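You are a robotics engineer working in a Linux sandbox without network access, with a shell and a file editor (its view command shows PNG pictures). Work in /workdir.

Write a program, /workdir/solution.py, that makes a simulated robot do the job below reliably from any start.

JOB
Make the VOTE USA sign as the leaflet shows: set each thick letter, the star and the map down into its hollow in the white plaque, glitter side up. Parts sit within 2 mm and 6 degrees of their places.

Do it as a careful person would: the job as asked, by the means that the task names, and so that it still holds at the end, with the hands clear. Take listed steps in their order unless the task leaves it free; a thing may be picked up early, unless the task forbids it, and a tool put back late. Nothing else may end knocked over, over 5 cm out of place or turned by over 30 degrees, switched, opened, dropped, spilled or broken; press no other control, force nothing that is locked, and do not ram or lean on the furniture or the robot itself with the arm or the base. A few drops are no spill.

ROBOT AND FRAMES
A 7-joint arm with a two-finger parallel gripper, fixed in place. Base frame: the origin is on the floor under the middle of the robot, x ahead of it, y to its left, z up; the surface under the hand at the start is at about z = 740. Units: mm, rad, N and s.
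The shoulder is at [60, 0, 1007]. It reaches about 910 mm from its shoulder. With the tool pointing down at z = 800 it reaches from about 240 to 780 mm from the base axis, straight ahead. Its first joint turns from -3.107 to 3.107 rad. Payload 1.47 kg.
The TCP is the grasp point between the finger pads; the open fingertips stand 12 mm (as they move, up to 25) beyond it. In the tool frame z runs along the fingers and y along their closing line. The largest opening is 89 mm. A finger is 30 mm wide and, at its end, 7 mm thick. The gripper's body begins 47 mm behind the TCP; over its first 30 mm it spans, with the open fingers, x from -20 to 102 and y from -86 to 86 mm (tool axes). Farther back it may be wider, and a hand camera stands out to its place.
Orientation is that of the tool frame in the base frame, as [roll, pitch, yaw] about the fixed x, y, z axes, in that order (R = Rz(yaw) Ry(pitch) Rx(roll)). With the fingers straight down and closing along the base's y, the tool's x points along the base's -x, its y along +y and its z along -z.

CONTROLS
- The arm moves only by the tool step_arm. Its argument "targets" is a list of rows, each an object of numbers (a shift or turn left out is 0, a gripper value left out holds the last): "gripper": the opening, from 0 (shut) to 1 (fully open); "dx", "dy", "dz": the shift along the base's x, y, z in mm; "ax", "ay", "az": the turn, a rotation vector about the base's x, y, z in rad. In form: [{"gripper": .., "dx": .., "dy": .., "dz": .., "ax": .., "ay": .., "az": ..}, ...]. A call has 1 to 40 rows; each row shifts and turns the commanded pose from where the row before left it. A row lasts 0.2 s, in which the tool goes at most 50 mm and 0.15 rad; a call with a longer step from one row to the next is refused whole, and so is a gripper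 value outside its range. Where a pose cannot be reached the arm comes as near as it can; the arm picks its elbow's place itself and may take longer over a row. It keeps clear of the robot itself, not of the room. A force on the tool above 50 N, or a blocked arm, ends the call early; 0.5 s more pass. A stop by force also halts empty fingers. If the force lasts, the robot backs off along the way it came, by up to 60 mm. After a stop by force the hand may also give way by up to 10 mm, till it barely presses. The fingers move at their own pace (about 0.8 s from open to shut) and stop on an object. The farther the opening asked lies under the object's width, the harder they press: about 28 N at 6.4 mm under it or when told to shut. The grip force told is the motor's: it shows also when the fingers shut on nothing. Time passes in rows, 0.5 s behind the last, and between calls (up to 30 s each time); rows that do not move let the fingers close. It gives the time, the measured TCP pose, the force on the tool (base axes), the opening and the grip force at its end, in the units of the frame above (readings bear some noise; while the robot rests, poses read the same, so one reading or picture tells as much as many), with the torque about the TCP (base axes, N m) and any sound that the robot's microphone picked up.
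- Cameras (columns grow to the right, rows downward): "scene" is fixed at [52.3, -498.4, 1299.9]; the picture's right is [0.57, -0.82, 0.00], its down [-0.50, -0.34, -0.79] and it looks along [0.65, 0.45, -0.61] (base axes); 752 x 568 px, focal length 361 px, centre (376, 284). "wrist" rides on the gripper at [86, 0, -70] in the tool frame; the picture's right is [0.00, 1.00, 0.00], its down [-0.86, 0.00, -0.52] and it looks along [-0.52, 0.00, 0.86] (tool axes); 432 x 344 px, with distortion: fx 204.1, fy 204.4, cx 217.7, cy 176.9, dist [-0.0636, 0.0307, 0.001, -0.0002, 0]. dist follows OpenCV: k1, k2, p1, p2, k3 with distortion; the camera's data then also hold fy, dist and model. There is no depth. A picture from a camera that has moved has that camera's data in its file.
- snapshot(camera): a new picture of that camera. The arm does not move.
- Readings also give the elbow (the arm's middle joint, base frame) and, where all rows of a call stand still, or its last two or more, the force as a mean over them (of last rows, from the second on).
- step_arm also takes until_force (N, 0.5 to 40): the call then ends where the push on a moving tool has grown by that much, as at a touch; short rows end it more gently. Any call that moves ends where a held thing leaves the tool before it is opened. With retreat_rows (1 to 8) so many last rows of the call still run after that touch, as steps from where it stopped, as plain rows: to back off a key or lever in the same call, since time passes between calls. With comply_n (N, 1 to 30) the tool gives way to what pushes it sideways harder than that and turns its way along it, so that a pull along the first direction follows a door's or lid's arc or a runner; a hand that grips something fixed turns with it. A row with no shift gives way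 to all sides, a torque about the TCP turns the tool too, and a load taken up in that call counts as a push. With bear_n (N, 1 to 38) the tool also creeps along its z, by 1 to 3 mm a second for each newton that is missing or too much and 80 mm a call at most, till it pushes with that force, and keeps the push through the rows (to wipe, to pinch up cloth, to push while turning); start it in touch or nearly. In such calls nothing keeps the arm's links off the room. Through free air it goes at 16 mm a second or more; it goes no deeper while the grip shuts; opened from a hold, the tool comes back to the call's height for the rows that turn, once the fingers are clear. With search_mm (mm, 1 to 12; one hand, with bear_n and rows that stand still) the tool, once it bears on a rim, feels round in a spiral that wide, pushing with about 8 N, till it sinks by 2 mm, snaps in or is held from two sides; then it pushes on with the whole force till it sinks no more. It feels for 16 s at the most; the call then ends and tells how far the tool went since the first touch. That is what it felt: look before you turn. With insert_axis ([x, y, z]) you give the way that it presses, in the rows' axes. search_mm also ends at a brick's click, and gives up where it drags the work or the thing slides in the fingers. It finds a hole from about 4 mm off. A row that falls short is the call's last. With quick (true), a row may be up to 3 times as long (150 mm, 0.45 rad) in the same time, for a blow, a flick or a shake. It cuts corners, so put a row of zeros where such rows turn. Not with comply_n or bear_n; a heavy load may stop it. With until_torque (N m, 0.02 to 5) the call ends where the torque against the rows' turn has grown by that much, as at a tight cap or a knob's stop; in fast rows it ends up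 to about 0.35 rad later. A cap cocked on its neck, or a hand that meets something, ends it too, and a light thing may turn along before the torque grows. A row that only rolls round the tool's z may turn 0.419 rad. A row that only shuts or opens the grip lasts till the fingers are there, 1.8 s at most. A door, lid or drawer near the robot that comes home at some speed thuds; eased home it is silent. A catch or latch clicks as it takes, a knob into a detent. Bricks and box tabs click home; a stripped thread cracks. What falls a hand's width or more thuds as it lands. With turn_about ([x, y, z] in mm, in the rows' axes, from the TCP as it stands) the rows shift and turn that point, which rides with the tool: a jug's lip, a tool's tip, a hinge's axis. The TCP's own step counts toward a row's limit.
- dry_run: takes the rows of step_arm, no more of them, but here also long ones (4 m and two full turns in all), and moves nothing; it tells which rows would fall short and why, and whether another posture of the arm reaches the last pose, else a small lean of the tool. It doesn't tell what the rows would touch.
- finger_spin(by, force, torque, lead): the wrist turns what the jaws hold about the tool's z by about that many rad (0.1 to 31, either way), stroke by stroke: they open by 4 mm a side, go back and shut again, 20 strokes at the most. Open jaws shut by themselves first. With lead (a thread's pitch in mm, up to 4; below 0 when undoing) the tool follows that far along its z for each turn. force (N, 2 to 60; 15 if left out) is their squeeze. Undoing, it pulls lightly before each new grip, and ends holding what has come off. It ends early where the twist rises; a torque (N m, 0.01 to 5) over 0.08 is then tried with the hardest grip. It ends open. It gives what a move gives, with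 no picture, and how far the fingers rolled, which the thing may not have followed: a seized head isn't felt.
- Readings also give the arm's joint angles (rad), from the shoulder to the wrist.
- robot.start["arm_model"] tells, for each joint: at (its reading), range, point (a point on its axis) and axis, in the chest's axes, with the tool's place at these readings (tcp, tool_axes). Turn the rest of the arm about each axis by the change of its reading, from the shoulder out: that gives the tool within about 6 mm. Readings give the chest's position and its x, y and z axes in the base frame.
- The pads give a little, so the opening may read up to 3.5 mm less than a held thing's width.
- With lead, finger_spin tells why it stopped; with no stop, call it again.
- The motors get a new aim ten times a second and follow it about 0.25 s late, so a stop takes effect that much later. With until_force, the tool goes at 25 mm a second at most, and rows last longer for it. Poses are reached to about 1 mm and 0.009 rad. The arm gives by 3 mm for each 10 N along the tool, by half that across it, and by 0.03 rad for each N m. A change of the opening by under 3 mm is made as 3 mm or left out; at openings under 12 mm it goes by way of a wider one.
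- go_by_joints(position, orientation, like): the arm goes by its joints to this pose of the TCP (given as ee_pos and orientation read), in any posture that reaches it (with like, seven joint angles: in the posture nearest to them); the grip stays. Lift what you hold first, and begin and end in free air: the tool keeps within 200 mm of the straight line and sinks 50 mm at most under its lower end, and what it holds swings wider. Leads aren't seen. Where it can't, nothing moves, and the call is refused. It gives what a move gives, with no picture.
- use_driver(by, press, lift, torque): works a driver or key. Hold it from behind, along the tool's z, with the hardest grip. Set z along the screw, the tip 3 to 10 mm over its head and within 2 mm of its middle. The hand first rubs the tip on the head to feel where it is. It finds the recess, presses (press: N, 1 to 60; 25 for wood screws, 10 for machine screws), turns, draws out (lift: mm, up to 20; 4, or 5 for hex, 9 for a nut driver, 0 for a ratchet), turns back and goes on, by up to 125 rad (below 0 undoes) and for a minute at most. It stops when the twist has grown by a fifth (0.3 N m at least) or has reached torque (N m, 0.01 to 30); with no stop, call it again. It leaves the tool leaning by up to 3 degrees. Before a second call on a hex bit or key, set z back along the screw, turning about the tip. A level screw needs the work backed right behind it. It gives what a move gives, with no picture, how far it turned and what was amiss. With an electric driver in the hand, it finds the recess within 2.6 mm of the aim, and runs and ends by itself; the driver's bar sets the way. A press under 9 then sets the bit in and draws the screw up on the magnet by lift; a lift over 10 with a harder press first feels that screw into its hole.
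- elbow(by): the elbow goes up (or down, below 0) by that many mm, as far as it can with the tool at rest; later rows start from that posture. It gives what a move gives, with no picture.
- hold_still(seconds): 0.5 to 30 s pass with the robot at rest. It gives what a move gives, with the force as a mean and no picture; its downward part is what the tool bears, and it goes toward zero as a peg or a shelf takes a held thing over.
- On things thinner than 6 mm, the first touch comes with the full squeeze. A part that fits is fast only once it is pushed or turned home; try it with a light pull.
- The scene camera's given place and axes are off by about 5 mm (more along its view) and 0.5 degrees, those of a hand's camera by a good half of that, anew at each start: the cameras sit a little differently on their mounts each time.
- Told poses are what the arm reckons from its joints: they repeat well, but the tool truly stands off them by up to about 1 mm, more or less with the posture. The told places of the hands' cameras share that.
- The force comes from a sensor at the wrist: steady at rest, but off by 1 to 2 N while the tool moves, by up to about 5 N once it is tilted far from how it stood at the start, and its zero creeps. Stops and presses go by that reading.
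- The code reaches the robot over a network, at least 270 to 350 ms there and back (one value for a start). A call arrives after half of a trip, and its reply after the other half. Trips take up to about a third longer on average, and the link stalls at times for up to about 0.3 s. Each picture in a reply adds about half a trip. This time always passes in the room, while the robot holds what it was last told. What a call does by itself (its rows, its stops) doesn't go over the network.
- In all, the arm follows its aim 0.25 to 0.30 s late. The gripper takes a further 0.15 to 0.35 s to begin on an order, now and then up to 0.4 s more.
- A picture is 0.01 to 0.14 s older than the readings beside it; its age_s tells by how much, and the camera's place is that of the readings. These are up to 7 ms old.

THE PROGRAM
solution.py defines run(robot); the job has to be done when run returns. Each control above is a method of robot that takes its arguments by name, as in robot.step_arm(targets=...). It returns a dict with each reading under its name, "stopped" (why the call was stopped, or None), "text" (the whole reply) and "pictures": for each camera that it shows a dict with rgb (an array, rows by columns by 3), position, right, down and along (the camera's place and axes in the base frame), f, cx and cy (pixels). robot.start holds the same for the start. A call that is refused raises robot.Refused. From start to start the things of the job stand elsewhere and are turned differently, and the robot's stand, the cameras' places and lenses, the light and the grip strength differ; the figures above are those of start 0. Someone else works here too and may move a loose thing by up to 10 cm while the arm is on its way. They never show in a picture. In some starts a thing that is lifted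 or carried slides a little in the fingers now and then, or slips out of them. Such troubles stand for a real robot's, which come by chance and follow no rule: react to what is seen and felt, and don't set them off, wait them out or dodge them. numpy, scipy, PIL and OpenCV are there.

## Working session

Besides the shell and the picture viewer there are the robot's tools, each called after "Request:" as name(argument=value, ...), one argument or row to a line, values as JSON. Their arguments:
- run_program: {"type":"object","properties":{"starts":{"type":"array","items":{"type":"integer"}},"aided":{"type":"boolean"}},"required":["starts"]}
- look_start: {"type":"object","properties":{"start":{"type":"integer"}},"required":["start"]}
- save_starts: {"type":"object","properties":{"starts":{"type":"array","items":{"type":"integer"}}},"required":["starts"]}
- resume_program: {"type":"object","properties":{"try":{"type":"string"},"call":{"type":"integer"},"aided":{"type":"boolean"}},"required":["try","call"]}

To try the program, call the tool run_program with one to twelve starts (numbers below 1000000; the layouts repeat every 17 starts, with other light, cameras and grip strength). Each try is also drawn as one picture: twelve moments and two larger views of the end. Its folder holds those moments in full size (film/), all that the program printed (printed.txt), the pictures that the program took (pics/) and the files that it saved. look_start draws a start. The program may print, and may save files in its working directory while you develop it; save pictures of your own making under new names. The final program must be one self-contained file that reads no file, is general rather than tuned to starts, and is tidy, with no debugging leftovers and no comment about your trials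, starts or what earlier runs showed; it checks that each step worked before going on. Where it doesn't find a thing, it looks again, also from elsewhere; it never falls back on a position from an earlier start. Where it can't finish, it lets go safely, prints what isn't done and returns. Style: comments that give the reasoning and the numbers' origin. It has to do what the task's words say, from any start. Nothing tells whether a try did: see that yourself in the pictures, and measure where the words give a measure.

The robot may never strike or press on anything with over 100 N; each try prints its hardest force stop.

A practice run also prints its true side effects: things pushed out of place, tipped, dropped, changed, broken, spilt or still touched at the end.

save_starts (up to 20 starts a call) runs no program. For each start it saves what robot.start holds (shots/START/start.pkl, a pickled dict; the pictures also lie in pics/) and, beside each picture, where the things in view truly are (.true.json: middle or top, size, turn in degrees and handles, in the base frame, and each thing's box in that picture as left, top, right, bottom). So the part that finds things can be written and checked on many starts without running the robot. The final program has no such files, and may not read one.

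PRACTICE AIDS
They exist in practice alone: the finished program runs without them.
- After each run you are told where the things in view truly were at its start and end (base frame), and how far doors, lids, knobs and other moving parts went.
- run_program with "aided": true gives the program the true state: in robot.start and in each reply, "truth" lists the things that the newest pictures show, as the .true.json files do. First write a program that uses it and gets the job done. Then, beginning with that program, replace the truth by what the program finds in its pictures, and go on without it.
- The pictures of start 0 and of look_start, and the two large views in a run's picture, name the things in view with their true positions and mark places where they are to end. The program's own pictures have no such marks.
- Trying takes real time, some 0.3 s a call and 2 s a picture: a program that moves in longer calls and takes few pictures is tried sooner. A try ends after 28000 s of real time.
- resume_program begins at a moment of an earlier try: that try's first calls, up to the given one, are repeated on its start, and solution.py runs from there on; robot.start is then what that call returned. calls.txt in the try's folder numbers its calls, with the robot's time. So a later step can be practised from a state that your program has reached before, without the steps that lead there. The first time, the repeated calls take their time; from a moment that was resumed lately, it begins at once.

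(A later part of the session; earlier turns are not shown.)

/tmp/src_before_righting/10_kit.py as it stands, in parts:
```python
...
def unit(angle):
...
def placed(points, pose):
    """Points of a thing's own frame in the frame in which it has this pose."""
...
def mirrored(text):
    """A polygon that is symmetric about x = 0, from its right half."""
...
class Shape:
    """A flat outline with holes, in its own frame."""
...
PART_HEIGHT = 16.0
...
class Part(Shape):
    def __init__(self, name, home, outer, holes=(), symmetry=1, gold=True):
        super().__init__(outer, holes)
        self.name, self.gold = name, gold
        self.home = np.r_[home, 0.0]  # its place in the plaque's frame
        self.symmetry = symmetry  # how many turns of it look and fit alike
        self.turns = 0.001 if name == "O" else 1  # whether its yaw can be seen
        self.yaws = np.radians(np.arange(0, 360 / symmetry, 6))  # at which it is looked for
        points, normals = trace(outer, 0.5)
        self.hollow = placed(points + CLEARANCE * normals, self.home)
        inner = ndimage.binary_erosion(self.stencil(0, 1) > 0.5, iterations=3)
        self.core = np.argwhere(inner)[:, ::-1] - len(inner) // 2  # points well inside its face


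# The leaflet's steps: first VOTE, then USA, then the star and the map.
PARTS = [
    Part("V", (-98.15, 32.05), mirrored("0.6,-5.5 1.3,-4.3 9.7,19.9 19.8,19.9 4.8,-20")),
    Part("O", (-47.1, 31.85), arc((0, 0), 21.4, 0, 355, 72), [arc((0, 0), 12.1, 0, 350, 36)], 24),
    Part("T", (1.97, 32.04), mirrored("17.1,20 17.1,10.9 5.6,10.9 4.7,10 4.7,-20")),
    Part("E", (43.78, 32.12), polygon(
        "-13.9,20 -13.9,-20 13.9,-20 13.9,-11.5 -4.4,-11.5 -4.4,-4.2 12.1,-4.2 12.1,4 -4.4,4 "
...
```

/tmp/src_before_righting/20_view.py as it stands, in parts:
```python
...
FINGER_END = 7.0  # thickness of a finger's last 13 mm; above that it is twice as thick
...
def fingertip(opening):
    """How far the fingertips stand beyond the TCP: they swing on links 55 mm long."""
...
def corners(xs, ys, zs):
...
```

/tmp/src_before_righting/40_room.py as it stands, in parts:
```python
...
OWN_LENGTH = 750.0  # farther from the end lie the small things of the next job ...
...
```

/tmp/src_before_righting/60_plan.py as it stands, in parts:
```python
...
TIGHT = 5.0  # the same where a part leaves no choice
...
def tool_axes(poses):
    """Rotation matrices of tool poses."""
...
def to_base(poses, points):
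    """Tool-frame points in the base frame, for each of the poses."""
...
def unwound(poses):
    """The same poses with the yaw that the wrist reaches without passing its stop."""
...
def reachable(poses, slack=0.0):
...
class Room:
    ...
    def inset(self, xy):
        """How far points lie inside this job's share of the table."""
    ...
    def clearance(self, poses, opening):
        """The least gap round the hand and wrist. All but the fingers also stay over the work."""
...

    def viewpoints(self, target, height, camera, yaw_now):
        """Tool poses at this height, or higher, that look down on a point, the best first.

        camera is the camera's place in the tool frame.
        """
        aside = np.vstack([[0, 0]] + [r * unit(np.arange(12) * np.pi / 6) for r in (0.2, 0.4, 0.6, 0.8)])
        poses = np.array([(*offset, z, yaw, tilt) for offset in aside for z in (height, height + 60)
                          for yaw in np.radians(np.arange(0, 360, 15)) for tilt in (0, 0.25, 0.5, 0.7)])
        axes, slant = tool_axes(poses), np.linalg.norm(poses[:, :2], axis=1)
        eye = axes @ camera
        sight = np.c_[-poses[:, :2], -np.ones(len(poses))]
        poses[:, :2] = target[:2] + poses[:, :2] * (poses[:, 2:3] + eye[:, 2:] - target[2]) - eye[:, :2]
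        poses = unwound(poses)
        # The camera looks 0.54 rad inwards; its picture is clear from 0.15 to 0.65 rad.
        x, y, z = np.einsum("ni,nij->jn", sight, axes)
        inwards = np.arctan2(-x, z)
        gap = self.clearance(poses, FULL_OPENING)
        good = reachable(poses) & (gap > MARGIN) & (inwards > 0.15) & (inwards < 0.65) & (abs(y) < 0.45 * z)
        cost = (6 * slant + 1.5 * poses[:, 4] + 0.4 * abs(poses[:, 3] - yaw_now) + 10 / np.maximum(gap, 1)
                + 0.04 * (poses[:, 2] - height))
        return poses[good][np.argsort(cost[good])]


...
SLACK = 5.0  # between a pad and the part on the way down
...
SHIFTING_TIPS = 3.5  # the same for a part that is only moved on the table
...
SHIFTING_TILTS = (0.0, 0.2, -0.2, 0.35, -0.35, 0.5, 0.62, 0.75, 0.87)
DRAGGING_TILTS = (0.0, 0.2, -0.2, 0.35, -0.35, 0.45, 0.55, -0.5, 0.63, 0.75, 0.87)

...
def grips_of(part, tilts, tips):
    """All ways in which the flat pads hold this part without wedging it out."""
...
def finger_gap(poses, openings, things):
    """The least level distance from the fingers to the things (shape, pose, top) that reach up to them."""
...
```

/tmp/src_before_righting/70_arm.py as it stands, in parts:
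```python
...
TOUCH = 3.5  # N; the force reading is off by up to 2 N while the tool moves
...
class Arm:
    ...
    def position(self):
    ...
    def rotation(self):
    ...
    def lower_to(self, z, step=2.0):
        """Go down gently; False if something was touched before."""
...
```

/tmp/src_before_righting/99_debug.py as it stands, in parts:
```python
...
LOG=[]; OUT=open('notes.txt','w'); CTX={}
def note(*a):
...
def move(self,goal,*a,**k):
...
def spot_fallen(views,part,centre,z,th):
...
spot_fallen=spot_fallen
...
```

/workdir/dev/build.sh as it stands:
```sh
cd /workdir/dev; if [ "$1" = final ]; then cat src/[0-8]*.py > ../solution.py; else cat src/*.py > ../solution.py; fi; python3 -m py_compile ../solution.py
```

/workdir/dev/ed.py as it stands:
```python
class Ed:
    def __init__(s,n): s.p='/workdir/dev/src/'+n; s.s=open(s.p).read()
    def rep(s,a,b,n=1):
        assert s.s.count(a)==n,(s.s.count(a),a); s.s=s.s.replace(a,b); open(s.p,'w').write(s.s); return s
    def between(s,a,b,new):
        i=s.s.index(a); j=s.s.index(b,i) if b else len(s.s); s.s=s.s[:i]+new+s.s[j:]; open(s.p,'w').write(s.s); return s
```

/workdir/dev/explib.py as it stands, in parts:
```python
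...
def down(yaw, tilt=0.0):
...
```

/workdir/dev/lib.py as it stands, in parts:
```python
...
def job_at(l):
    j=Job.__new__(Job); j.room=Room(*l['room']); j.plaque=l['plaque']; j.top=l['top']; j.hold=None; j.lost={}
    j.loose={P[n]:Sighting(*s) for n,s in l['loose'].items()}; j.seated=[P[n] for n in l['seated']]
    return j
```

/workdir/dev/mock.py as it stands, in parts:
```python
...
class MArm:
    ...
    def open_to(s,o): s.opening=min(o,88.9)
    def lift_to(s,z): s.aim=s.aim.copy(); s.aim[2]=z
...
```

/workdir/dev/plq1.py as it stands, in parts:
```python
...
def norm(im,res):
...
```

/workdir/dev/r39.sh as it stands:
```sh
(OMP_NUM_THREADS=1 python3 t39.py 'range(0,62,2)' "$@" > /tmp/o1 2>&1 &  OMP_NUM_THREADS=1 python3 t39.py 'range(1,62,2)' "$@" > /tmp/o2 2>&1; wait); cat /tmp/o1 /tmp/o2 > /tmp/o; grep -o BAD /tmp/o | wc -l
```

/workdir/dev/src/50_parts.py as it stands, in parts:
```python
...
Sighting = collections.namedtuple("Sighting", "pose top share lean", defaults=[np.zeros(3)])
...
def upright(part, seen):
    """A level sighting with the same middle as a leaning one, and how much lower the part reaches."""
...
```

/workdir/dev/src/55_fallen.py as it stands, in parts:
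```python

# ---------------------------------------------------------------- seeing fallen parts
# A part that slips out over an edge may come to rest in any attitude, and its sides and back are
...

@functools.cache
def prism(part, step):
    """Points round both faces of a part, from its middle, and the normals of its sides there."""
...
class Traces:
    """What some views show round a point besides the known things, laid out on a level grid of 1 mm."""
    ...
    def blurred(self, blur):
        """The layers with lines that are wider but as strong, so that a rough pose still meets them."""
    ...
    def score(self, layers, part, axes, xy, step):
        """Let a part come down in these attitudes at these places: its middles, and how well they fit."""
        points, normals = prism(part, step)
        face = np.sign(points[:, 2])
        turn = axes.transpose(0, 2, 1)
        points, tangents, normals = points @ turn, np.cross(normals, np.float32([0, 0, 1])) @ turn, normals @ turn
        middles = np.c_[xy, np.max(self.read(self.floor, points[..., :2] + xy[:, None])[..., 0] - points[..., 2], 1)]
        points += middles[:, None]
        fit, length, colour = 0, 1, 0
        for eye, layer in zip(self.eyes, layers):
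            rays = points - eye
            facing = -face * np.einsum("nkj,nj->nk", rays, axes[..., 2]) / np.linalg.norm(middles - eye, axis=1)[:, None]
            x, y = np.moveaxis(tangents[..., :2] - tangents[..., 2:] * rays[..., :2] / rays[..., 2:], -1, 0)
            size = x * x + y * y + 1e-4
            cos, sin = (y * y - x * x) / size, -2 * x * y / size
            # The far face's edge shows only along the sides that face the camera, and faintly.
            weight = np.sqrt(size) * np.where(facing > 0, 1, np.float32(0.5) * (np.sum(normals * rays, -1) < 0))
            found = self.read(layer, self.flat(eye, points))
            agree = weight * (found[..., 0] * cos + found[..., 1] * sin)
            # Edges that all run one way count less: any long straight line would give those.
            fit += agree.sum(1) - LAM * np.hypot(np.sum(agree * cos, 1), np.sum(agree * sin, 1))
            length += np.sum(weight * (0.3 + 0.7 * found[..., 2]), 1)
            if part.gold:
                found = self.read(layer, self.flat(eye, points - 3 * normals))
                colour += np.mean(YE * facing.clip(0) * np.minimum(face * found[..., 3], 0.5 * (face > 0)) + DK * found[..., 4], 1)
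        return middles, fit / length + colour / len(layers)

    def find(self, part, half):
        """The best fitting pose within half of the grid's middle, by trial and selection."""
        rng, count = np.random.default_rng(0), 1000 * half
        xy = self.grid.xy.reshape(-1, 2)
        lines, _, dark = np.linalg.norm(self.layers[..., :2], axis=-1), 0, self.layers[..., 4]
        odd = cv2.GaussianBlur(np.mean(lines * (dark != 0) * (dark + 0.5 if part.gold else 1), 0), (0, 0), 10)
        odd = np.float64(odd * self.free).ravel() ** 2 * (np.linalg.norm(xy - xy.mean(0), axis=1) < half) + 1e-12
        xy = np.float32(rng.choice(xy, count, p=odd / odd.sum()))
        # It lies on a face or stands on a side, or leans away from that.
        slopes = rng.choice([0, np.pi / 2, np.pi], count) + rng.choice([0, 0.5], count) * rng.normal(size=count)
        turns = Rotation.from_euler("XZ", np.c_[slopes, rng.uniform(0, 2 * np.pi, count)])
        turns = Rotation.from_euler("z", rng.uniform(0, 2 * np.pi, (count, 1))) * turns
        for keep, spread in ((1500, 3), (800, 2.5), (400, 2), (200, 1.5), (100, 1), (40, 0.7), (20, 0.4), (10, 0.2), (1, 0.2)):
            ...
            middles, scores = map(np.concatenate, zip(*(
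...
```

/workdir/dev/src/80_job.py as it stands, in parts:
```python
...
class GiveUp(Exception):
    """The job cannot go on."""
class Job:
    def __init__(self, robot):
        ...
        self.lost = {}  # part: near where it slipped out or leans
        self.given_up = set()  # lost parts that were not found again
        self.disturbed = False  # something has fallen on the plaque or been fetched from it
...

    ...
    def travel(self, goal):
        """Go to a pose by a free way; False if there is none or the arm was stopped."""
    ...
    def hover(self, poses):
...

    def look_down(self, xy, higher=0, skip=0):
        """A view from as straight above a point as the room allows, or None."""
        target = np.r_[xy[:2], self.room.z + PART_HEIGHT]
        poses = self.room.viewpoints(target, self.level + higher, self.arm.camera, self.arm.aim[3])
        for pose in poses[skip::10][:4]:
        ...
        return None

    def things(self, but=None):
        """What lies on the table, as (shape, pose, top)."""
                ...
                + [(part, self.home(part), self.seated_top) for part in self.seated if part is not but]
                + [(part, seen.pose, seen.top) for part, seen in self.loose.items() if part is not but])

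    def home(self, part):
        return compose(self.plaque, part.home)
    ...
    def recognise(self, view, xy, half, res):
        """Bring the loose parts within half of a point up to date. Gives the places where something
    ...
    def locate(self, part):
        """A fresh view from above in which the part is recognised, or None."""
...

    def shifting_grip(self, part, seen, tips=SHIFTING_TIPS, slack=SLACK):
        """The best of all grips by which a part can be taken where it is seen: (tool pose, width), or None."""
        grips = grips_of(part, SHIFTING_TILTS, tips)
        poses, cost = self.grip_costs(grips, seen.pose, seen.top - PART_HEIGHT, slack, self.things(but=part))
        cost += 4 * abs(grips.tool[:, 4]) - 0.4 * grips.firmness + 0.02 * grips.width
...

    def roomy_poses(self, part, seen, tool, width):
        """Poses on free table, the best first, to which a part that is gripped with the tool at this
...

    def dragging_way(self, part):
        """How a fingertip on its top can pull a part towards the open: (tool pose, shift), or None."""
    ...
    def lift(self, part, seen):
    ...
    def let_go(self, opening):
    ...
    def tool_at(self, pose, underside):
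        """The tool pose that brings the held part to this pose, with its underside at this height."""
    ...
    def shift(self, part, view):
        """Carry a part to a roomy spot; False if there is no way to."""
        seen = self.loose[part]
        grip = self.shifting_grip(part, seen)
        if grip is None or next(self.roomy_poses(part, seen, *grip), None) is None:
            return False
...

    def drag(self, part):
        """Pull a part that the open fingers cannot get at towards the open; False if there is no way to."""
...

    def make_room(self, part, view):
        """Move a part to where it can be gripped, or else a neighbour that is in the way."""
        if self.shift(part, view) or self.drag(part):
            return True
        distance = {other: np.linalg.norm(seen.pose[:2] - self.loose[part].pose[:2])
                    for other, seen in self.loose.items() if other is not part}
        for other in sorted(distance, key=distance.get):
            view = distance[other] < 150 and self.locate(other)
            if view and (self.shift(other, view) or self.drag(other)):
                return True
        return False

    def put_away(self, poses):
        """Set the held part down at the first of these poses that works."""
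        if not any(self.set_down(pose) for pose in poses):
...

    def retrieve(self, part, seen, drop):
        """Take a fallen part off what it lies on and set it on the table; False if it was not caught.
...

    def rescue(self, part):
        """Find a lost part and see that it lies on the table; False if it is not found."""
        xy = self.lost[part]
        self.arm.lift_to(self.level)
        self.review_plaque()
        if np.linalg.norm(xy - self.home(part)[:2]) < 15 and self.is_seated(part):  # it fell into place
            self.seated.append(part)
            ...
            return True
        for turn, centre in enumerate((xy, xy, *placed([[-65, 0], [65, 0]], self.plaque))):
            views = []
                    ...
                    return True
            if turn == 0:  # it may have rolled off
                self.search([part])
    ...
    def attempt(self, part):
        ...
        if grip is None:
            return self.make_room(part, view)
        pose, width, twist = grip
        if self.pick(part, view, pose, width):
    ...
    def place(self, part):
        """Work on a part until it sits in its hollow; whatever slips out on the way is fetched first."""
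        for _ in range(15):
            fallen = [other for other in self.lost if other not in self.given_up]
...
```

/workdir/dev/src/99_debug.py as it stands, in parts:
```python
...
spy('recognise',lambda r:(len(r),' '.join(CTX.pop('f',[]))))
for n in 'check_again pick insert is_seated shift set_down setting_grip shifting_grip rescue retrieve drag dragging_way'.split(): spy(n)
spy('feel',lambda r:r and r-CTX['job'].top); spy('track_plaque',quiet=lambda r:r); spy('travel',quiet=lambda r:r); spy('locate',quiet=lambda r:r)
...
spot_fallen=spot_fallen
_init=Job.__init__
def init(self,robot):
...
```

```bash
cd /workdir/dev; cat > /tmp/e.py <<'EOF'
from ed import Ed
e=Ed('55_fallen.py')
e.between('# ---------------------------------------------------------------- seeing fallen','@functools.cache\ndef prism','''# ---------------------------------------------------------------- seeing overturned parts
# A part that slips out over an edge may end on a side or face down, and its sides and back are
# dark and glossy. So its whole body is fitted to several views, by trying many poses.

# The columns of axes are the part's own; the third points out of its glitter side.
Body = collections.namedtuple("Body", "middle axes score")

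# Stands in for a part on its side; it is so long that it can only be gripped by its faces.
SLAB = Part("slab", (0, 0), mirrored("50,8 50,-8"))


''')
e.between('    def find(self, part, half):',None,'''    def find(self, part, half, ruled_out=()):
        """The Body that fits best within half of the grid's middle, by trial and selection."""
        lines, dark = np.linalg.norm(self.layers[..., :2], axis=-1), self.layers[..., 4]
        odd = cv2.GaussianBlur(np.mean(lines * (dark != 0) * (dark + 0.5 if part.gold else 1), 0), (0, 0), 10)
        xy, odd = self.grid.xy.reshape(-1, 2), np.float64(odd * self.free).ravel() ** 2 + 1e-12
        odd *= np.linalg.norm(xy - xy.mean(0), axis=1) < half
        for place in ruled_out:
            odd *= np.where(np.linalg.norm(xy - place, axis=1) < 25, 1e-6, 1)
        rng, count = np.random.default_rng(0), 30000 + 1000 * half
        xy = np.float32(rng.choice(xy, count, p=odd / odd.sum()))
        # It lies on a face or stands on a side, or leans away from that.
        slopes = rng.choice([0, np.pi / 2, np.pi], count) + rng.choice([0, 0.5], count) * rng.normal(size=count)
        yaws, rolls = rng.uniform(0, 2 * np.pi, (2, count))
        turns = Rotation.from_euler("ZXZ", np.c_[yaws, slopes, rolls])
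        for keep, spread in zip((1500, 800, 400, 200, 100, 40, 20, 10, 1), (3, 2.5, 2, 1.5, 1, 0.7, 0.4, 0.2, 0.2)):
            axes, layers = np.float32(turns.as_matrix()), self.blurred(min(spread, 2.5))
            batches = [self.score(layers, part, axes[k:k + 2000], xy[k:k + 2000], 3 + 2 * spread)
                       for k in range(0, len(xy), 2000)]
            middles, scores = map(np.concatenate, zip(*batches))
            order = np.argsort(-scores)
            kinds = np.round(np.c_[xy / 8, 2 * axes[..., 2], 1.5 * axes[..., 0]])  # of near twins one is kept
            best = order[np.sort(np.unique(kinds[order], axis=0, return_index=True)[1])[:keep]]
            parents = np.repeat(best, int(450 / keep ** 0.5))
            stray = spread * rng.normal(size=(len(parents), 5)) * (np.diff(parents, prepend=-1) == 0)[:, None]
            turns = Rotation.from_rotvec(0.05 * stray[:, :3]) * turns[parents]
            xy = np.float32(xy[parents] + 0.7 * stray[:, 3:])
        return Body(middles[best[0]], axes[best[0]], scores[best[0]])


def is_standing(body):
    return abs(body.axes[2, 2]) < 0.6


def stand_in(part, body):
    """A level shape, and a Sighting of it, for which the grips on this body can be planned."""
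    normal = body.axes[:, 2]
    if is_standing(body):
        points = prism(part, 2)[0] @ body.axes.T + body.middle
        top = points[:, 2].max()
        pose = np.r_[points[points[:, 2] > top - 15, :2].mean(0), np.arctan2(normal[0], -normal[1])]
        return SLAB, Sighting(pose, top - 4, body.score)
    side = np.sign(normal[2])
    lean = Rotation.align_vectors([side * normal], [[0, 0, 1]])[0]
    x, y, _ = lean.inv().apply(side * body.axes[:, 0])
    pose = np.r_[body.middle[:2], np.arctan2(y, x)]
    return part if side > 0 else part.back, Sighting(pose, body.middle[2] + PART_HEIGHT / 2, body.score, lean.as_rotvec())
''')
e.rep('LAM *','0.4 *').rep('''                colour += np.mean(YE * facing.clip(0) * np.minimum(face * found[..., 3], 0.5 * (face > 0)) + DK * found[..., 4], 1)
''','''                yellow = np.where(face > 0, found[..., 3], -found[..., 3].clip(0))
                colour += np.mean(facing.clip(0) * yellow + 0.5 * found[..., 4], 1)
''').rep('''            facing = -face * np.einsum("nkj,nj->nk", rays, axes[..., 2]) / np.linalg.norm(middles - eye, axis=1)[:, None]
''','''            facing = face * (np.sum((eye - middles) * axes[..., 2], 1) / np.linalg.norm(eye - middles, axis=1))[:, None]
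''')
Ed('10_kit.py').rep('''  # points well inside its face
''','''  # points well inside its face

    @functools.cached_property
    def back(self):
        """Its shape when it lies face down."""
        return Part(self.name, (0, 0), self.outer * [-1, 1])
''')
Ed('60_plan.py').rep('''DRAGGING_TILTS =''','''TURNING_TILTS = (-0.58, 0.9)  # as far apart as the table allows the camera and the hand's body
DRAGGING_TILTS =''')
e=Ed('80_job.py')
e.rep('''        self.given_up = set()''','''        self.overturned = {}  # part: the room that it takes up, as (shape, pose, top)
        self.given_up = set()''')
e.rep('''self.loose.items() if part is not but])
''','''self.loose.items() if part is not but]
                + [thing for part, thing in self.overturned.items() if part is not but and part in self.lost])
''')
e.rep('''    def shifting_grip(self, part, seen, tips=SHIFTING_TIPS, slack=SLACK):
        """The best of all grips by which a part can be taken where it is seen: (tool pose, width), or None."""
        grips = grips_of(part, SHIFTING_TILTS, tips)
''','''    def shifting_grip(self, part, seen, grips, slack=SLACK):
        """The best of these grips by which a part can be taken where it is seen: (tool pose, width), or None."""
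''')
e.rep('''        grip = self.shifting_grip(part, seen)
''','''        grip = self.shifting_grip(part, seen, grips_of(part, SHIFTING_TILTS, SHIFTING_TIPS))
''')
e.rep('''    def dragging_way(self, part):''','''    def righting_poses(self, part, tilt, aside):
        """Tool poses with this tilt, the best first, at which the held part can be set on open table
        and has room to fall over by aside along the tool's y."""
        room, others = self.room, self.things(but=part)
        spots = placed(corners(np.arange(70 - OWN_LENGTH, -70, 20), np.arange(70, 330, 20), [room.z]), room.table)
        poses = unwound([np.r_[spot[:2], room.z + 36, yaw, tilt] for spot in spots for yaw in np.arange(0, 6.2, 0.26)])
        poses = poses[reachable(poses) & reachable(self.hover(poses)) & reachable(poses * [1, 1, 1, 1, 0])]
        places = to_base(poses, np.array([[0, -aside / 2, 22], [0, aside, 22]]))
        free = np.min([shape.distance(places, pose) for shape, pose, _ in others]
                      + [room.gap(places) - 30, room.inset(places[..., :2]) - 20], (0, 2))
        gap = np.minimum(room.clearance(poses, 60), room.clearance(poses * [1, 1, 1, 1, 0], 60))
        cost = (300 / np.clip(free - part.radius, 1, 45) + 0.5 * abs(poses[:, 3] - self.arm.aim[3])
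                + 0.01 * np.linalg.norm(poses[:, :2] - self.arm.aim[:2], axis=1))
        good = (gap > TIGHT) & (free > part.radius)
        return poses[good][np.argsort(cost[good])][::10]

    def dragging_way(self, part):''')
e.between('    def make_room(self, part, view):','    def put_away(','''    def make_room(self, part, view):
        """Move a part to where it can be gripped; False if there is no way to."""
        return self.shift(part, view) or self.drag(part)

    def move_neighbour(self, part, xy, within):
        """Move the nearest part that may be in the way of the one at xy; False if none can be moved."""
        distance = {other: np.linalg.norm(seen.pose[:2] - xy) for other, seen in self.loose.items() if other is not part}
        for other in sorted(distance, key=distance.get):
            view = distance[other] < within and self.locate(other)
            if view and self.make_room(other, view):
                return True
        return False

''')
e.rep('''            return self.make_room(part, view)
        pose, width, twist''','''            return self.make_room(part, view) or self.move_neighbour(part, seen.pose[:2], 150)
        pose, width, twist''')
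e.between('    def retrieve(self, part, seen, drop):','    def rescue(self, part):','''    def catch(self, part, shape, seen, tilts=SHIFTING_TILTS):
        """Take up a fallen part as if it had this level shape; False if it was not caught.

        It may lean, so the fingers open wide and go down by touch, as deep as its neighbours allow.
        """
        arm = self.arm
        grips = (self.shifting_grip(part, seen, grips_of(shape, tilts, tips), slack)
                 for tips, slack in itertools.product((3.5, 7.5, 11.5), (2 * SLACK, SLACK)))
        grip = next(filter(None, grips), None)
        if grip is None or self.room.inset(seen.pose[:2]) < 0:
            return False
        pose, width = grip
        opening = width + 2 * SLACK
        if finger_gap(pose[None], np.array([opening + 2 * SLACK]), self.things(but=part))[0] > 2:
            opening += 2 * SLACK
        arm.open_to(opening)
        if not self.travel(self.hover(pose)):
            return False
        self.disturbed = True
        narrow = max(width - 14, 0)  # no farther, since the fingertips swing down as they shut
        if not arm.lower_to(pose[2]):
            arm.lift_to(arm.position[2] + 1 + fingertip(narrow) - fingertip(opening))
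        arm.open_to(narrow)
        if abs(arm.opening - width) > 10:
            self.let_go(opening)
            return False
        arm.grip()
        self.lift(part, seen)
        return True

    def retrieve(self, part, seen, drop):
        """Take a part that is still face up off what it lies on, and set it on the table, on its
        lowest corner; False if it was not caught."""
        if not self.catch(part, part, seen):
            return False
        arm, hold = self.arm, self.hold
        self.hold = hold._replace(origin=hold.origin - drop * arm.rotation[2])
        tool = self.tool_at(seen.pose, seen.top - PART_HEIGHT - drop)
        self.put_away(self.roomy_poses(part, seen._replace(top=seen.top - drop), tool, hold.opening + 1.5))
        del self.lost[part]
        return True

    def turn_up(self, part, body):
        """Bring a part one step nearer to lying face up on the table; False if it was not caught.

        From wherever it is, it is carried to open table. If it lies flat on its face, the hand tilts
        from one side to the other on the way, which stands it up. If it stands, it is pushed over.
        """
        arm, (shape, seen) = self.arm, stand_in(part, body)
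        turning = body.axes[2, 2] < -0.96 and self.catch(part, shape, seen, TURNING_TILTS)
        if not (turning or self.catch(part, shape, seen)):
            return False
        tilt = sum(TURNING_TILTS) - arm.aim[4] if turning else arm.aim[4]
        back = -np.sign(body.axes[:, 2] @ arm.rotation[:, 1]) * is_standing(body)  # along the tool's y
        if not any(self.travel(self.hover(pose)) for pose in self.righting_poses(part, tilt, 28 * back)):
            raise GiveUp("there is no room to turn a part over")
        arm.lower_to(self.room.z + 20)
        self.lost[part] = (arm.position + arm.rotation @ self.hold.origin)[:2]
        self.let_go(self.hold.opening + 2 * SLACK)
        if back:
            height = np.ptp(prism(part, 2)[0] @ body.axes[2])
            self.push_over(self.lost[part], back * arm.rotation[:2, 1], height)
        return True

    def push_over(self, xy, way, height):
        """Tip a standing part onto its back. The finger rises as the face does, or the part would slide."""
        arm = self.arm
        pose = np.r_[xy - (PART_HEIGHT / 2 + FINGER_END + 5) * way, self.room.z + height - 14 + fingertip(0), arm.aim[3], 0]
        arm.open_to(0)
        if self.travel(self.hover(pose)) and arm.lower_to(pose[2]):
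            arm.move(pose + np.r_[24 * way, 17, 0, 0], step=2, until_force=2 * TOUCH)
        arm.lift_to(self.level)

    def examine(self, part, xy):
        """The Body of a lost part near this point, from slanting views all round; or None."""
        views = [self.look_down(xy, 0, slant=0.55 * unit(self.room.table[2] + angle)) for angle in np.arange(5) * 1.26]
        views = [view for view in views if view]
        if len(views) < 3:
            return None
        body = Traces(views, xy, self.room, self.things(but=part)).find(part, 25)
        return body if body.score > (0.35 if part.gold else 0.25) else None

''')
e.between('        for turn, centre in enumerate((xy, xy,','            if turn == 0:','''        self.overturned.pop(part, None)
        ruled_out = []
        for turn, centre in enumerate((xy, xy, *placed([[-65, 0], [65, 0]], self.plaque))):
            views = []
            for aside in 45 * unit(0.7 * turn + np.arange(4) * np.pi / 2):
                view = self.look_down(centre + aside, 30)
                if view:
                    views.append(view)
                    self.recognise(view, centre, 130, 1.5)
                if part not in self.lost:
                    return True
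            if views and self.fetch(part, views, centre, ruled_out):
                return True
''')
e.rep('''    def rescue(self, part):
        """Find a lost part and see that it lies on the table; False if it is not found."""
''','''    def fetch(self, part, views, centre, ruled_out):
        """Look in these views for a part that does not lie face up on the table, and help it on."""
        for seen in spot_fallen(views, part, centre, self.room.z, self.things()):
            if self.retrieve(part, *upright(part, seen)):
                return True
        xy = Traces(views, centre, self.room, self.things()).find(part, 130, ruled_out).middle[:2]
        body = self.examine(part, xy)
        if body is None:
            ruled_out.append(xy)
            return False
        points = prism(part, 2)[0] @ body.axes.T
        hull = Shape(cv2.convexHull(points[:, :2].copy())[:, 0])
        self.overturned[part] = hull, np.r_[body.middle[:2], 0], body.middle[2] + points[:, 2].max()
        helped = self.turn_up(part, body) or self.move_neighbour(part, body.middle[:2], 70)
        del self.overturned[part]
        return helped

    def rescue(self, part):
        """Find a lost part and bring it nearer to lying on the table; False if it is not found."""
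''').rep('''        self.overturned.pop(part, None)
        ruled_out''','''        ruled_out''').rep("        del self.overturned[part]\n        return helped\n","").rep('''        helped = self.turn_up(part, body) or''','''        return self.turn_up(part, body) or''').rep('''        xy = self.lost[part]
        self.arm.lift_to(self.level)
''','''        xy = self.lost[part]
        self.overturned.pop(part, None)
        self.arm.lift_to(self.level)
''').rep("for _ in range(15):","for _ in range(20):")
e.rep('''    def look_down(self, xy, higher=0, skip=0):
        """A view from as straight above a point as the room allows, or None."""''','''    def look_down(self, xy, higher=0, skip=0, slant=(0, 0)):
        """A view from as straight above a point, or as near to a slant, as the room allows; or None."""''').rep("self.arm.camera, self.arm.aim[3])","self.arm.camera, self.arm.aim[3], slant)")
Ed('60_plan.py').rep("camera, yaw_now):","camera, yaw_now, slant):").rep('''        camera is the camera's place in the tool frame.
''','''        camera is the camera's place in the tool frame; slant is how far it should stand aside of
        the point for each mm of height.
''').rep("axes, slant = tool_axes(poses), np.linalg.norm(poses[:, :2], axis=1)","axes, miss = tool_axes(poses), np.linalg.norm(poses[:, :2] - slant, axis=1)").rep("(6 * slant +","(6 * miss +")
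Ed('99_debug.py').rep("rescue retrieve drag dragging_way'","rescue retrieve drag dragging_way catch turn_up move_neighbour'").rep('''_init=Job.__init__''','''_find=Traces.find
def find(self,part,half,*a):
    r=_find(self,part,half,*a); n=len(self.eyes); t=[t for l in LOG[-n:] for t in l['truth'] or [] if 'thick' in t['name'] and (' %s letter'%part.name.lower() in t['name'] or part.name in t['name'])]
    LOG[-1]['body']=(part.name,n,self.grid.xy.mean((0,1)),half)
    note('BODY',part.name,half,n,t and (t[0]['centre'],t[0]['tilt']),'->',r.middle.round(),'%.0f s%.2f'%(np.degrees(np.arccos(np.clip(r.axes[2,2],-1,1))),r.score)); return r
Traces.find=find
_init=Job.__init__''')
EOF
PYTHONPATH=. python3 /tmp/e.py; sed -i "s/j.hold=None; j.lost={}/j.hold=None; j.lost={}; j.overturned={}/" lib.py; grep -n "shifting_grip\|make_room\|lost=\|viewpoints" mock.py | cut -c1-200
cat > droptest3.py <<'EOF'

# development only: overturns some parts on the open table and lets the rescue put that right
_ins=Job.insert; DROPPED=set()
def insert(self,twist):
    part=self.hold.part; k=PARTS.index(part); arm=self.arm
    if part not in DROPPED:
        DROPPED.add(part); rng=np.random.default_rng(int(self.plaque[0]*1000)+len(DROPPED))
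        if k%3==int(self.room.table[0]+self.plaque[1])%3 or part.name in EXTRA:
            for pose in self.righting_poses(part,1.0,0)[:5]:
                if self.travel(self.hover(pose)):
                    arm.lower_to(self.room.z+20); arm.lift_to(arm.aim[2]+rng.uniform(2,12))
                    if rng.random()<.6: arm.move(arm.aim+np.r_[0,0,5,0,.45])
                    note('DROP',part.name); arm.open_to(self.hold.opening+10); arm.lift_to(self.level); raise Slipped
    return _ins(self,twist)
Job.insert=insert; EXTRA=[]
EOF
sh build.sh; sh r39.sh; tr '|' '\n' < /tmp/o | grep BAD | tr '\n' '|'
```

```text
12:        s.plaque=tpose(t['sign plaque']); s.arm=MArm(); s.arm.aim=unwound(np.r_[s.plaque[:2],1040,0,0]); s.hold=None; s.seated=[]; s.out=[]; s.lost={}; s.given_up=set()
12
0:V 12>170 e2 s0.44 BAD | 6:V 0>168 e4 s0.30 BAD | 20:S 0>132 e129 s0.39 BAD | 22:star 0>180 e2 s0.48 BAD | 24:star 0>89 e32 s0.25 BAD | 26:T 90>90 e45 s0.44 BAD | 38:E 90>158 e5 s0.46 BAD | 44:star 0>130 e144 s0.28 BAD | 58:star 129>81 e86 s0.26 BAD | 27:T 90>100 e50 s0.46 BAD | 47:E 90>159 e12 s0.37 BAD | 59:star 129>89 e87 s0.28 BAD |
```

```bash
cd /workdir/dev; cat > /tmp/e.py <<'EOF'
from ed import Ed
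e=Ed('55_fallen.py')
e.rep('''            turns = Rotation.from_rotvec(0.05 * stray[:, :3]) * turns[parents]
''','''            # Most parts have the same outline when turned over, so that is tried now and then.
            over = np.pi * np.eye(2, 3)[rng.integers(2, size=len(parents))] * (stray[:, :1] > spread)
            turns = Rotation.from_rotvec(0.05 * stray[:, 1:4]) * turns[parents] * Rotation.from_rotvec(over)
''').rep("(len(parents), 5)","(len(parents), 6)").rep("stray[:, 3:])","stray[:, 4:])")
EOF
PYTHONPATH=. python3 /tmp/e.py; sed -i 's/s.lost={};/s.lost={}; s.overturned={};/' mock.py
cat > droptest3.py <<'EOF'

# development only: overturns some parts on the open table and lets the rescue put that right
_att=Job.attempt; DROPPED=set()
def attempt(self,part):
    k=PARTS.index(part); arm=self.arm
    if part not in DROPPED:
        DROPPED.add(part); rng=np.random.default_rng(int(self.plaque[0]*1000)+len(DROPPED))
        if k%3==CTX.setdefault('third',int(round(self.plaque[1]))%3) and self.locate(part):
            seen=self.loose.pop(part); self.lost[part]=seen.pose[:2]
            if self.catch(part,part,seen,TURNING_TILTS):
                up=arm.rotation[2]
                any(self.travel(self.hover(pose)) for pose in self.righting_poses(part,sum(TURNING_TILTS)-arm.aim[4],0))
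                arm.lower_to(self.room.z+20); up=arm.rotation@up; xy=(arm.position+arm.rotation@self.hold.origin)[:2]+8*up[:2]
                self.let_go(self.hold.opening+10); self.lost[part]=xy; kind='stand'
                if rng.random()<.6:
                    for d in (1,-1):
                        g=unwound(np.r_[xy,self.level,arm.aim[3]+d*np.pi/2,0])
                        if reachable(g) and self.travel(g): self.push_over(xy,up[:2]/np.linalg.norm(up[:2]),36); kind='flip'; break
                note('DROP',part.name,kind); self.disturbed=False
            return True
    return _att(self,part)
Job.attempt=attempt
Job.check_again=lambda self: None
EOF
sh build.sh; cat droptest3.py >> ../solution.py; sh r39.sh; tr '|' '\n' < /tmp/o | grep BAD | tr '\n' '|'
```

```text
10
0:V 12>89 e54 s0.41 BAD | 20:S 0>132 e129 s0.39 BAD | 24:star 0>89 e33 s0.25 BAD | 26:T 90>91 e47 s0.44 BAD | 30:S 0>112 e43 s0.42 BAD | 38:E 90>159 e5 s0.46 BAD | 44:star 0>47 e141 s0.31 BAD | 58:star 129>81 e94 s0.26 BAD | 27:T 90>100 e48 s0.45 BAD | 59:star 129>91 e95 s0.28 BAD |
```

Request:
run_program(
  starts=[12,14,7],
  aided=true,
)

```text
start 12: the program ran to its end; ended at 5014 s after 1943 calls; force stops 0; side effects: none; picture: runs/025_start12/film.png
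truly, at the start (base frame, mm): sign plaque middle [446.0, -69.0, 749.0], turned -90.0 degrees; thick v letter middle [339.0, -343.0, 748.0], turned 59.0 degrees; thick o letter middle [361.0, -261.0, 748.0], turned -165.0 degrees; thick t letter middle [484.0, -393.0, 748.0], turned -119.0 degrees; thick e letter middle [507.0, -290.0, 748.0], turned -60.0 degrees; thick u letter middle [409.0, -344.0, 748.0], turned -88.0 degrees; thick s letter middle [321.0, -434.0, 748.0], turned 74.0 degrees; thick a letter middle [400.0, -437.0, 748.0], turned 139.0 degrees; thick red star middle [502.0, -474.0, 748.0], turned 33.0 degrees; thick glitter map inlay middle [323.0, -12.0, 748.0], turned 57.0 degrees; sign leaflet middle [651.0, -145.0, 873.0], turned -90.0 degrees
truly, at the end (base frame, mm): sign plaque middle [446.0, -69.0, 749.0], turned -90.0 degrees; thick v letter middle [380.0, 121.0, 752.0], turned 90.0 degrees; thick o letter middle [361.0, -261.0, 748.0], turned -165.0 degrees; thick t letter middle [484.0, -393.0, 748.0], turned -119.0 degrees; thick e letter middle [507.0, -290.0, 748.0], turned -60.0 degrees; thick u letter middle [409.0, -344.0, 748.0], turned -88.0 degrees; thick s letter middle [321.0, -434.0, 748.0], turned 74.0 degrees; thick a letter middle [400.0, -437.0, 748.0], turned 139.0 degrees; thick red star middle [502.0, -474.0, 748.0], turned 33.0 degrees; thick glitter map inlay middle [323.0, -12.0, 748.0], turned 57.0 degrees; sign leaflet middle [651.0, -145.0, 873.0], turned -90.0 degrees
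Traceback (most recent call last):
  File "solution.py", line 2086, in run
    try: _run(robot)
         ~~~~^^^^^^^
  File "solution.py", line 2004, in run
    job.work()
    ~~~~~~~~^^
  File "solution.py", line 1983, in work
    self.place(part)
    ~~~~~~~~~~^^^^^^
  File "solution.py", line 1959, in place
    if fallen and not self.rescue(fallen[0]):
                      ~~~~~~~~~~~^^^^^^^^^^^
  File "solution.py", line 2052, in g
    r=f(self,*a,**k)
  File "solution.py", line 1910, in rescue
    self.review_plaque()
    ~~~~~~~~~~~~~~~~~~^^
  File "solution.py", line 1436, in review_plaque
    view = self.look_down(self.plaque, 150, skip)
  File "solution.py", line 1293, in look_down
    return self.arm.look()
           ~~~~~~~~~~~~~^^
  File "solution.py", line 2024, in look
    if self.reading['time']>5000 or len(LOG)>450: raise RuntimeError('too long')
                                                  ^^^^^^^^^^^^^^^^^^^^^^^^^^^^^^
RuntimeError: too long

start 14: the program ran to its end; ended at 5003 s after 1861 calls; force stops 0; side effects: none; picture: runs/025_start14/film.png
truly, at the start (base frame, mm): sign plaque middle [421.0, -9.0, 749.0], turned -93.0 degrees; thick v letter middle [337.0, -350.0, 748.0], turned -55.0 degrees; thick o letter middle [361.0, -227.0, 748.0], turned -86.0 degrees; thick t letter middle [446.0, -281.0, 748.0], turned 133.0 degrees; thick e letter middle [577.0, -365.0, 748.0], turned 154.0 degrees; thick u letter middle [453.0, -185.0, 748.0], turned 122.0 degrees; thick s letter middle [322.0, -426.0, 748.0], turned -28.0 degrees; thick a letter middle [294.0, -192.0, 748.0], turned -107.0 degrees; thick red star middle [489.0, -383.0, 748.0], turned -45.0 degrees; thick glitter map inlay middle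 [290.0, -88.0, 748.0], turned 11.0 degrees
truly, at the end (base frame, mm): sign plaque middle [421.0, -9.0, 749.0], turned -93.0 degrees; thick v letter middle [367.0, -333.0, 752.0], turned -122.0 degrees; thick o letter middle [361.0, -227.0, 748.0], turned -86.0 degrees; thick t letter middle [446.0, -281.0, 748.0], turned 133.0 degrees; thick e letter middle [577.0, -365.0, 748.0], turned 154.0 degrees; thick u letter middle [453.0, -185.0, 748.0], turned 122.0 degrees; thick s letter middle [322.0, -426.0, 748.0], turned -28.0 degrees; thick a letter middle [294.0, -192.0, 748.0], turned -107.0 degrees; thick red star middle [489.0, -383.0, 748.0], turned -45.0 degrees; thick glitter map inlay middle [290.0, -88.0, 748.0], turned 11.0 degrees; sign leaflet middle [644.0, -103.0, 873.0], turned -92.0 degrees
Traceback (most recent call last):
  File "solution.py", line 2086, in run
    try: _run(robot)
         ~~~~^^^^^^^
  File "solution.py", line 2004, in run
    job.work()
    ~~~~~~~~^^
  File "solution.py", line 1983, in work
    self.place(part)
    ~~~~~~~~~~^^^^^^
  File "solution.py", line 1959, in place
    if fallen and not self.rescue(fallen[0]):
                      ~~~~~~~~~~~^^^^^^^^^^^
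  File "solution.py", line 2052, in g
    r=f(self,*a,**k)
  File "solution.py", line 1925, in rescue
    if views and self.fetch(part, views, centre, ruled_out):
                 ~~~~~~~~~~^^^^^^^^^^^^^^^^^^^^^^^^^^^^^^^^
  File "solution.py", line 1896, in fetch
    body = self.examine(part, xy)
  File "solution.py", line 1883, in examine
    views = [self.look_down(xy, 0, slant=0.55 * unit(self.room.table[2] + angle)) for angle in np.arange(5) * 1.26]
             ~~~~~~~~~~~~~~^^^^^^^^^^^^^^^^^^^^^^^^^^^^^^^^^^^^^^^^^^^^^^^^^^^^^^
  File "solution.py", line 1293, in look_down
    return self.arm.look()
           ~~~~~~~~~~~~~^^
  File "solution.py", line 2024, in look
    if self.reading['time']>5000 or len(LOG)>450: raise RuntimeError('too long')
                                                  ^^^^^^^^^^^^^^^^^^^^^^^^^^^^^^
RuntimeError: too long

start 7: the program ran to its end; ended at 5003 s after 2299 calls; force stops 0; side effects: none; picture: runs/025_start7/film.png
truly, at the start (base frame, mm): sign plaque middle [387.0, 344.0, 749.0], turned -45.0 degrees; thick v letter middle [630.0, -45.0, 748.0], turned 49.0 degrees; thick o letter middle [500.0, 6.0, 748.0], turned -70.0 degrees; thick t letter middle [615.0, 141.0, 748.0], turned 34.0 degrees; thick e letter middle [563.0, -70.0, 748.0], turned -70.0 degrees; thick u letter middle [804.0, 148.0, 748.0], turned 6.0 degrees; thick s letter middle [376.0, 132.0, 748.0], turned -25.0 degrees; thick a letter middle [525.0, 203.0, 748.0], turned -36.0 degrees; thick red star middle [656.0, 16.0, 748.0], turned 136.0 degrees; thick glitter map inlay middle [569.0, 60.0, 748.0], turned -53.0 degrees; sign leaflet middle [602.0, 382.0, 873.0], turned -45.0 degrees; clamp frame middle [152.0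, 562.0, 757.0], turned -43.0 degrees
truly, at the end (base frame, mm): sign plaque middle [387.0, 344.0, 749.0], turned -45.0 degrees; thick v letter middle [341.0, 436.0, 760.0], turned -46.0 degrees; thick o letter middle [377.0, 400.0, 760.0], turned 35.0 degrees; thick t letter middle [411.0, 364.0, 760.0], turned -45.0 degrees; thick e letter middle [441.0, 335.0, 760.0], turned -45.0 degrees; thick u letter middle [296.0, 389.0, 760.0], turned -46.0 degrees; thick s letter middle [507.0, 105.0, 748.0], turned 167.0 degrees; thick a letter middle [362.0, 324.0, 760.0], turned -45.0 degrees; thick red star middle [477.0, 299.0, 760.0], turned -45.0 degrees; thick glitter map inlay middle [569.0, 60.0, 748.0], turned -53.0 degrees; sign leaflet middle [602.0, 382.0, 873.0], turned -45.0 degrees
Traceback (most recent call last):
  File "solution.py", line 2086, in run
    try: _run(robot)
         ~~~~^^^^^^^
  File "solution.py", line 2004, in run
    job.work()
    ~~~~~~~~^^
  File "solution.py", line 1983, in work
    self.place(part)
    ~~~~~~~~~~^^^^^^
  File "solution.py", line 1961, in place
    elif not fallen and not self.attempt(part):
                            ~~~~~~~~~~~~^^^^^^
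  File "solution.py", line 2098, in attempt
    if k%3==CTX.setdefault('third',int(round(self.plaque[1]))%3) and self.locate(part):
                                                                     ~~~~~~~~~~~^^^^^^
  File "solution.py", line 2052, in g
    r=f(self,*a,**k)
  File "solution.py", line 1503, in locate
    view = self.look_down(xy, 20 * skip, skip)
  File "solution.py", line 1293, in look_down
    return self.arm.look()
           ~~~~~~~~~~~~~^^
  File "solution.py", line 2024, in look
    if self.reading['time']>5000 or len(LOG)>450: raise RuntimeError('too long')
                                                  ^^^^^^^^^^^^^^^^^^^^^^^^^^^^^^
RuntimeError: too long
```

```bash
cd /workdir; for s in 12 14 7; do echo == $s; grep -E 'DROP|BODY|STOP|SLIP|catch|turn_up|FALLEN.*s0|retrieve|rescue' runs/025_start$s/notes.txt | cut -c1-135 | head -$([ $s = 7 ] && echo 44 || echo 16); done
```

```text
== 12
  157    catch V V True
  171 STOP lower_to/attempt/place [-0.1   0.    6.87  0.   -0.  ] [-0.3, 0.9, 0.5] 39.9 stopped in row 34: the force on the tool change
  195 DROP V flip
  202 #23 look_down/review_plaque/rescue [400.   -21.4  981.1   -0.79   0.25]
  207 #24 look_down/rescue/place [ 326.   -299.3   861.1    -0.78    0.25]
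  212 #25 look_down/rescue/place [ 281.1  -254.5   861.5    -0.78    0.25]
  217 #26 look_down/rescue/place [ 236.   -299.9   862.5    -0.79    0.24]
  221 #27 look_down/rescue/place [ 281.3  -344.2   861.8    -0.79    0.25]
  221 BODY V 130 4 ([329.0, -347.0, 752.0], 90) -> [ 331. -347.  753.] 79 s0.51
  268 BODY V 25 5 ([329.0, -347.0, 752.0], 90) -> [ 329. -347.  752.] 91 s0.55
  289    catch V slab True
  302 STOP lower_to/turn_up/fetch [-0.3   0.2  25.97  0.    0.  ] [-0.2, 0.4, 0.9] 16.0 stopped in row 25: the force on the tool change
  314 STOP lower_to/push_over/turn_up [ 0.17  0.37  4.73  0.   -0.  ] [-0.2, 0.1, 0.9] 0.0 stopped in row 22: the force on the tool cha
  315    turn_up V True
  315    rescue V True
  323 #33 look_down/review_plaque/rescue [429.7   -4.   982.2   -1.31   0.25]
== 14
  145    catch V V True
  170 STOP lower_to/attempt/place [ 0.   -0.5  15.27  0.    0.  ] [-0.7, 0.2, 0.8] 37.2 stopped in row 32: the force on the tool change
  196 DROP V flip
  204 #22 look_down/review_plaque/rescue [362.4   23.8  981.    -0.53   0.25]
  210 #23 look_down/rescue/place [ 342.2  -309.1   861.5    -0.53    0.25]
  215 #24 look_down/rescue/place [ 296.3  -264.4   861.7    -0.53    0.25]
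  220 #25 look_down/rescue/place [ 252.6  -309.1   862.2    -0.52    0.25]
  224 #26 look_down/rescue/place [ 297.1  -354.6   862.3    -0.52    0.25]
  224 BODY V 130 4 ([340.0, -332.0, 752.0], 90) -> [ 341. -336.  753.] 94 s0.53
  271 BODY V 25 5 ([340.0, -332.0, 752.0], 90) -> [ 340. -333.  752.] 91 s0.60
  292    catch V slab True
  304 STOP lower_to/turn_up/fetch [ 1.24  0.14 27.27 -0.   -0.  ] [0.5, 0.2, 0.7] 16.0 stopped in row 25: the force on the tool changed
  316 STOP lower_to/push_over/turn_up [ 1.49  0.77  4.16 -0.   -0.  ] [0.1, 0.1, 0.5] 0.0 stopped in row 22: the force on the tool chan
  317    turn_up V True
  317    rescue V True
  324 #32 look_down/review_plaque/rescue [388.7  -66.4  982.2    1.04   0.25]
== 7
  338    catch T T True
  351 STOP lower_to/attempt/place [-0.43  0.97  7.77  0.    0.  ] [-0.1, 0.3, 1.3] 9.3 stopped in row 36: the force on the tool changed
  375 DROP T flip
  382 #36 look_down/review_plaque/rescue [329.3  311.6  981.1    0.52   0.25]
  386 #37 look_down/rescue/place [458.1   89.   862.2    0.52   0.25]
  386    rescue T True
  617    catch S S True
  631 STOP lower_to/attempt/place [ 0.27 -0.23  6.77 -0.   -0.  ] [-0.2, -1.5, 1.5] 41.2 stopped in row 37: the force on the tool chang
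  661 DROP S flip
  666 #55 look_down/review_plaque/rescue [340.5  297.4  980.5    0.79   0.25]
  671 #56 look_down/rescue/place [411.1   93.9  861.1    0.79   0.25]
  673 #57 look_down/rescue/place [366.4  139.2  861.2    0.79   0.25]
  677 #58 look_down/rescue/place [321.4   94.4  861.3    0.79   0.25]
  681 #59 look_down/rescue/place [366.5   49.1  862.1    0.79   0.25]
  681 BODY S 130 4 ([411.0, 142.0, 757.0], 90) -> [413. 141. 757.] 98 s0.51
  716 BODY S 25 5 ([411.0, 142.0, 757.0], 90) -> [411. 142. 757.] 90 s0.57
  739    catch S slab True
  745 STOP lower_to/turn_up/fetch [-0.04  0.73 36.47 -0.01 -0.  ] [-0.4, -0.3, 1.2] 16.1 stopped in row 20: the force on the tool chang
  757 STOP lower_to/push_over/turn_up [ 0.19  1.52  2.84 -0.01  0.  ] [-0.8, -0.1, 0.2] 0.0 stopped in row 25: the force on the tool ch
  759    turn_up S True
  759    rescue S True
  766 #65 look_down/review_plaque/rescue [340.3  299.6  981.9    0.78   0.26]
  768 #66 look_down/rescue/place [423.4   81.1  861.4    0.78   0.25]
  771 #67 look_down/rescue/place [378.5  126.9  861.9    0.78   0.25]
  774 #68 look_down/rescue/place [333.2   82.2  861.3    0.78   0.25]
  777 #69 look_down/rescue/place [378.9   36.8  861.5    0.78   0.24]
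  777 BODY S 130 4 ([425.0, 128.0, 757.0], 90) -> [428. 127. 757.] 97 s0.52
  811 BODY S 25 5 ([425.0, 128.0, 757.0], 90) -> [426. 129. 756.] 90 s0.55
  834    catch S slab True
  842 STOP lower_to/turn_up/fetch [-0.04 -0.17 21.77 -0.01 -0.  ] [-0.5, 0.1, 0.9] 16.1 stopped in row 28: the force on the tool change
  854 STOP lower_to/push_over/turn_up [-0.31 -0.54  4.33 -0.01 -0.  ] [-0.3, -0.6, 1.0] 0.0 stopped in row 24: the force on the tool ch
  856    turn_up S True
  856    rescue S True
  862 #75 look_down/review_plaque/rescue [340.1  297.   981.5    0.78   0.24]
  866 #76 look_down/rescue/place [423.7   81.5  862.     0.79   0.25]
  868 #77 look_down/rescue/place [378.3  126.7  862.4    0.79   0.25]
  871 #78 look_down/rescue/place [333.7   82.6  861.3    0.79   0.26]
  874 #79 look_down/rescue/place [378.5   36.7  861.7    0.79   0.25]
  874 BODY S 130 4 ([425.0, 128.0, 757.0], 90) -> [428. 127. 757.] 98 s0.52
  907 BODY S 25 5 ([425.0, 128.0, 757.0], 90) -> [426. 128. 757.] 89 s0.56
  930    catch S slab True
  938 STOP lower_to/turn_up/fetch [-0.24  0.43 22.37  0.    0.  ] [-0.5, -0.1, 1.0] 16.1 stopped in row 28: the force on the tool chang
  950 STOP lower_to/push_over/turn_up [0.38 1.07 2.99 0.   0.  ] [-0.2, -0.2, 0.9] 0.0 stopped in row 25: the force on the tool changed
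  952    turn_up S True
```

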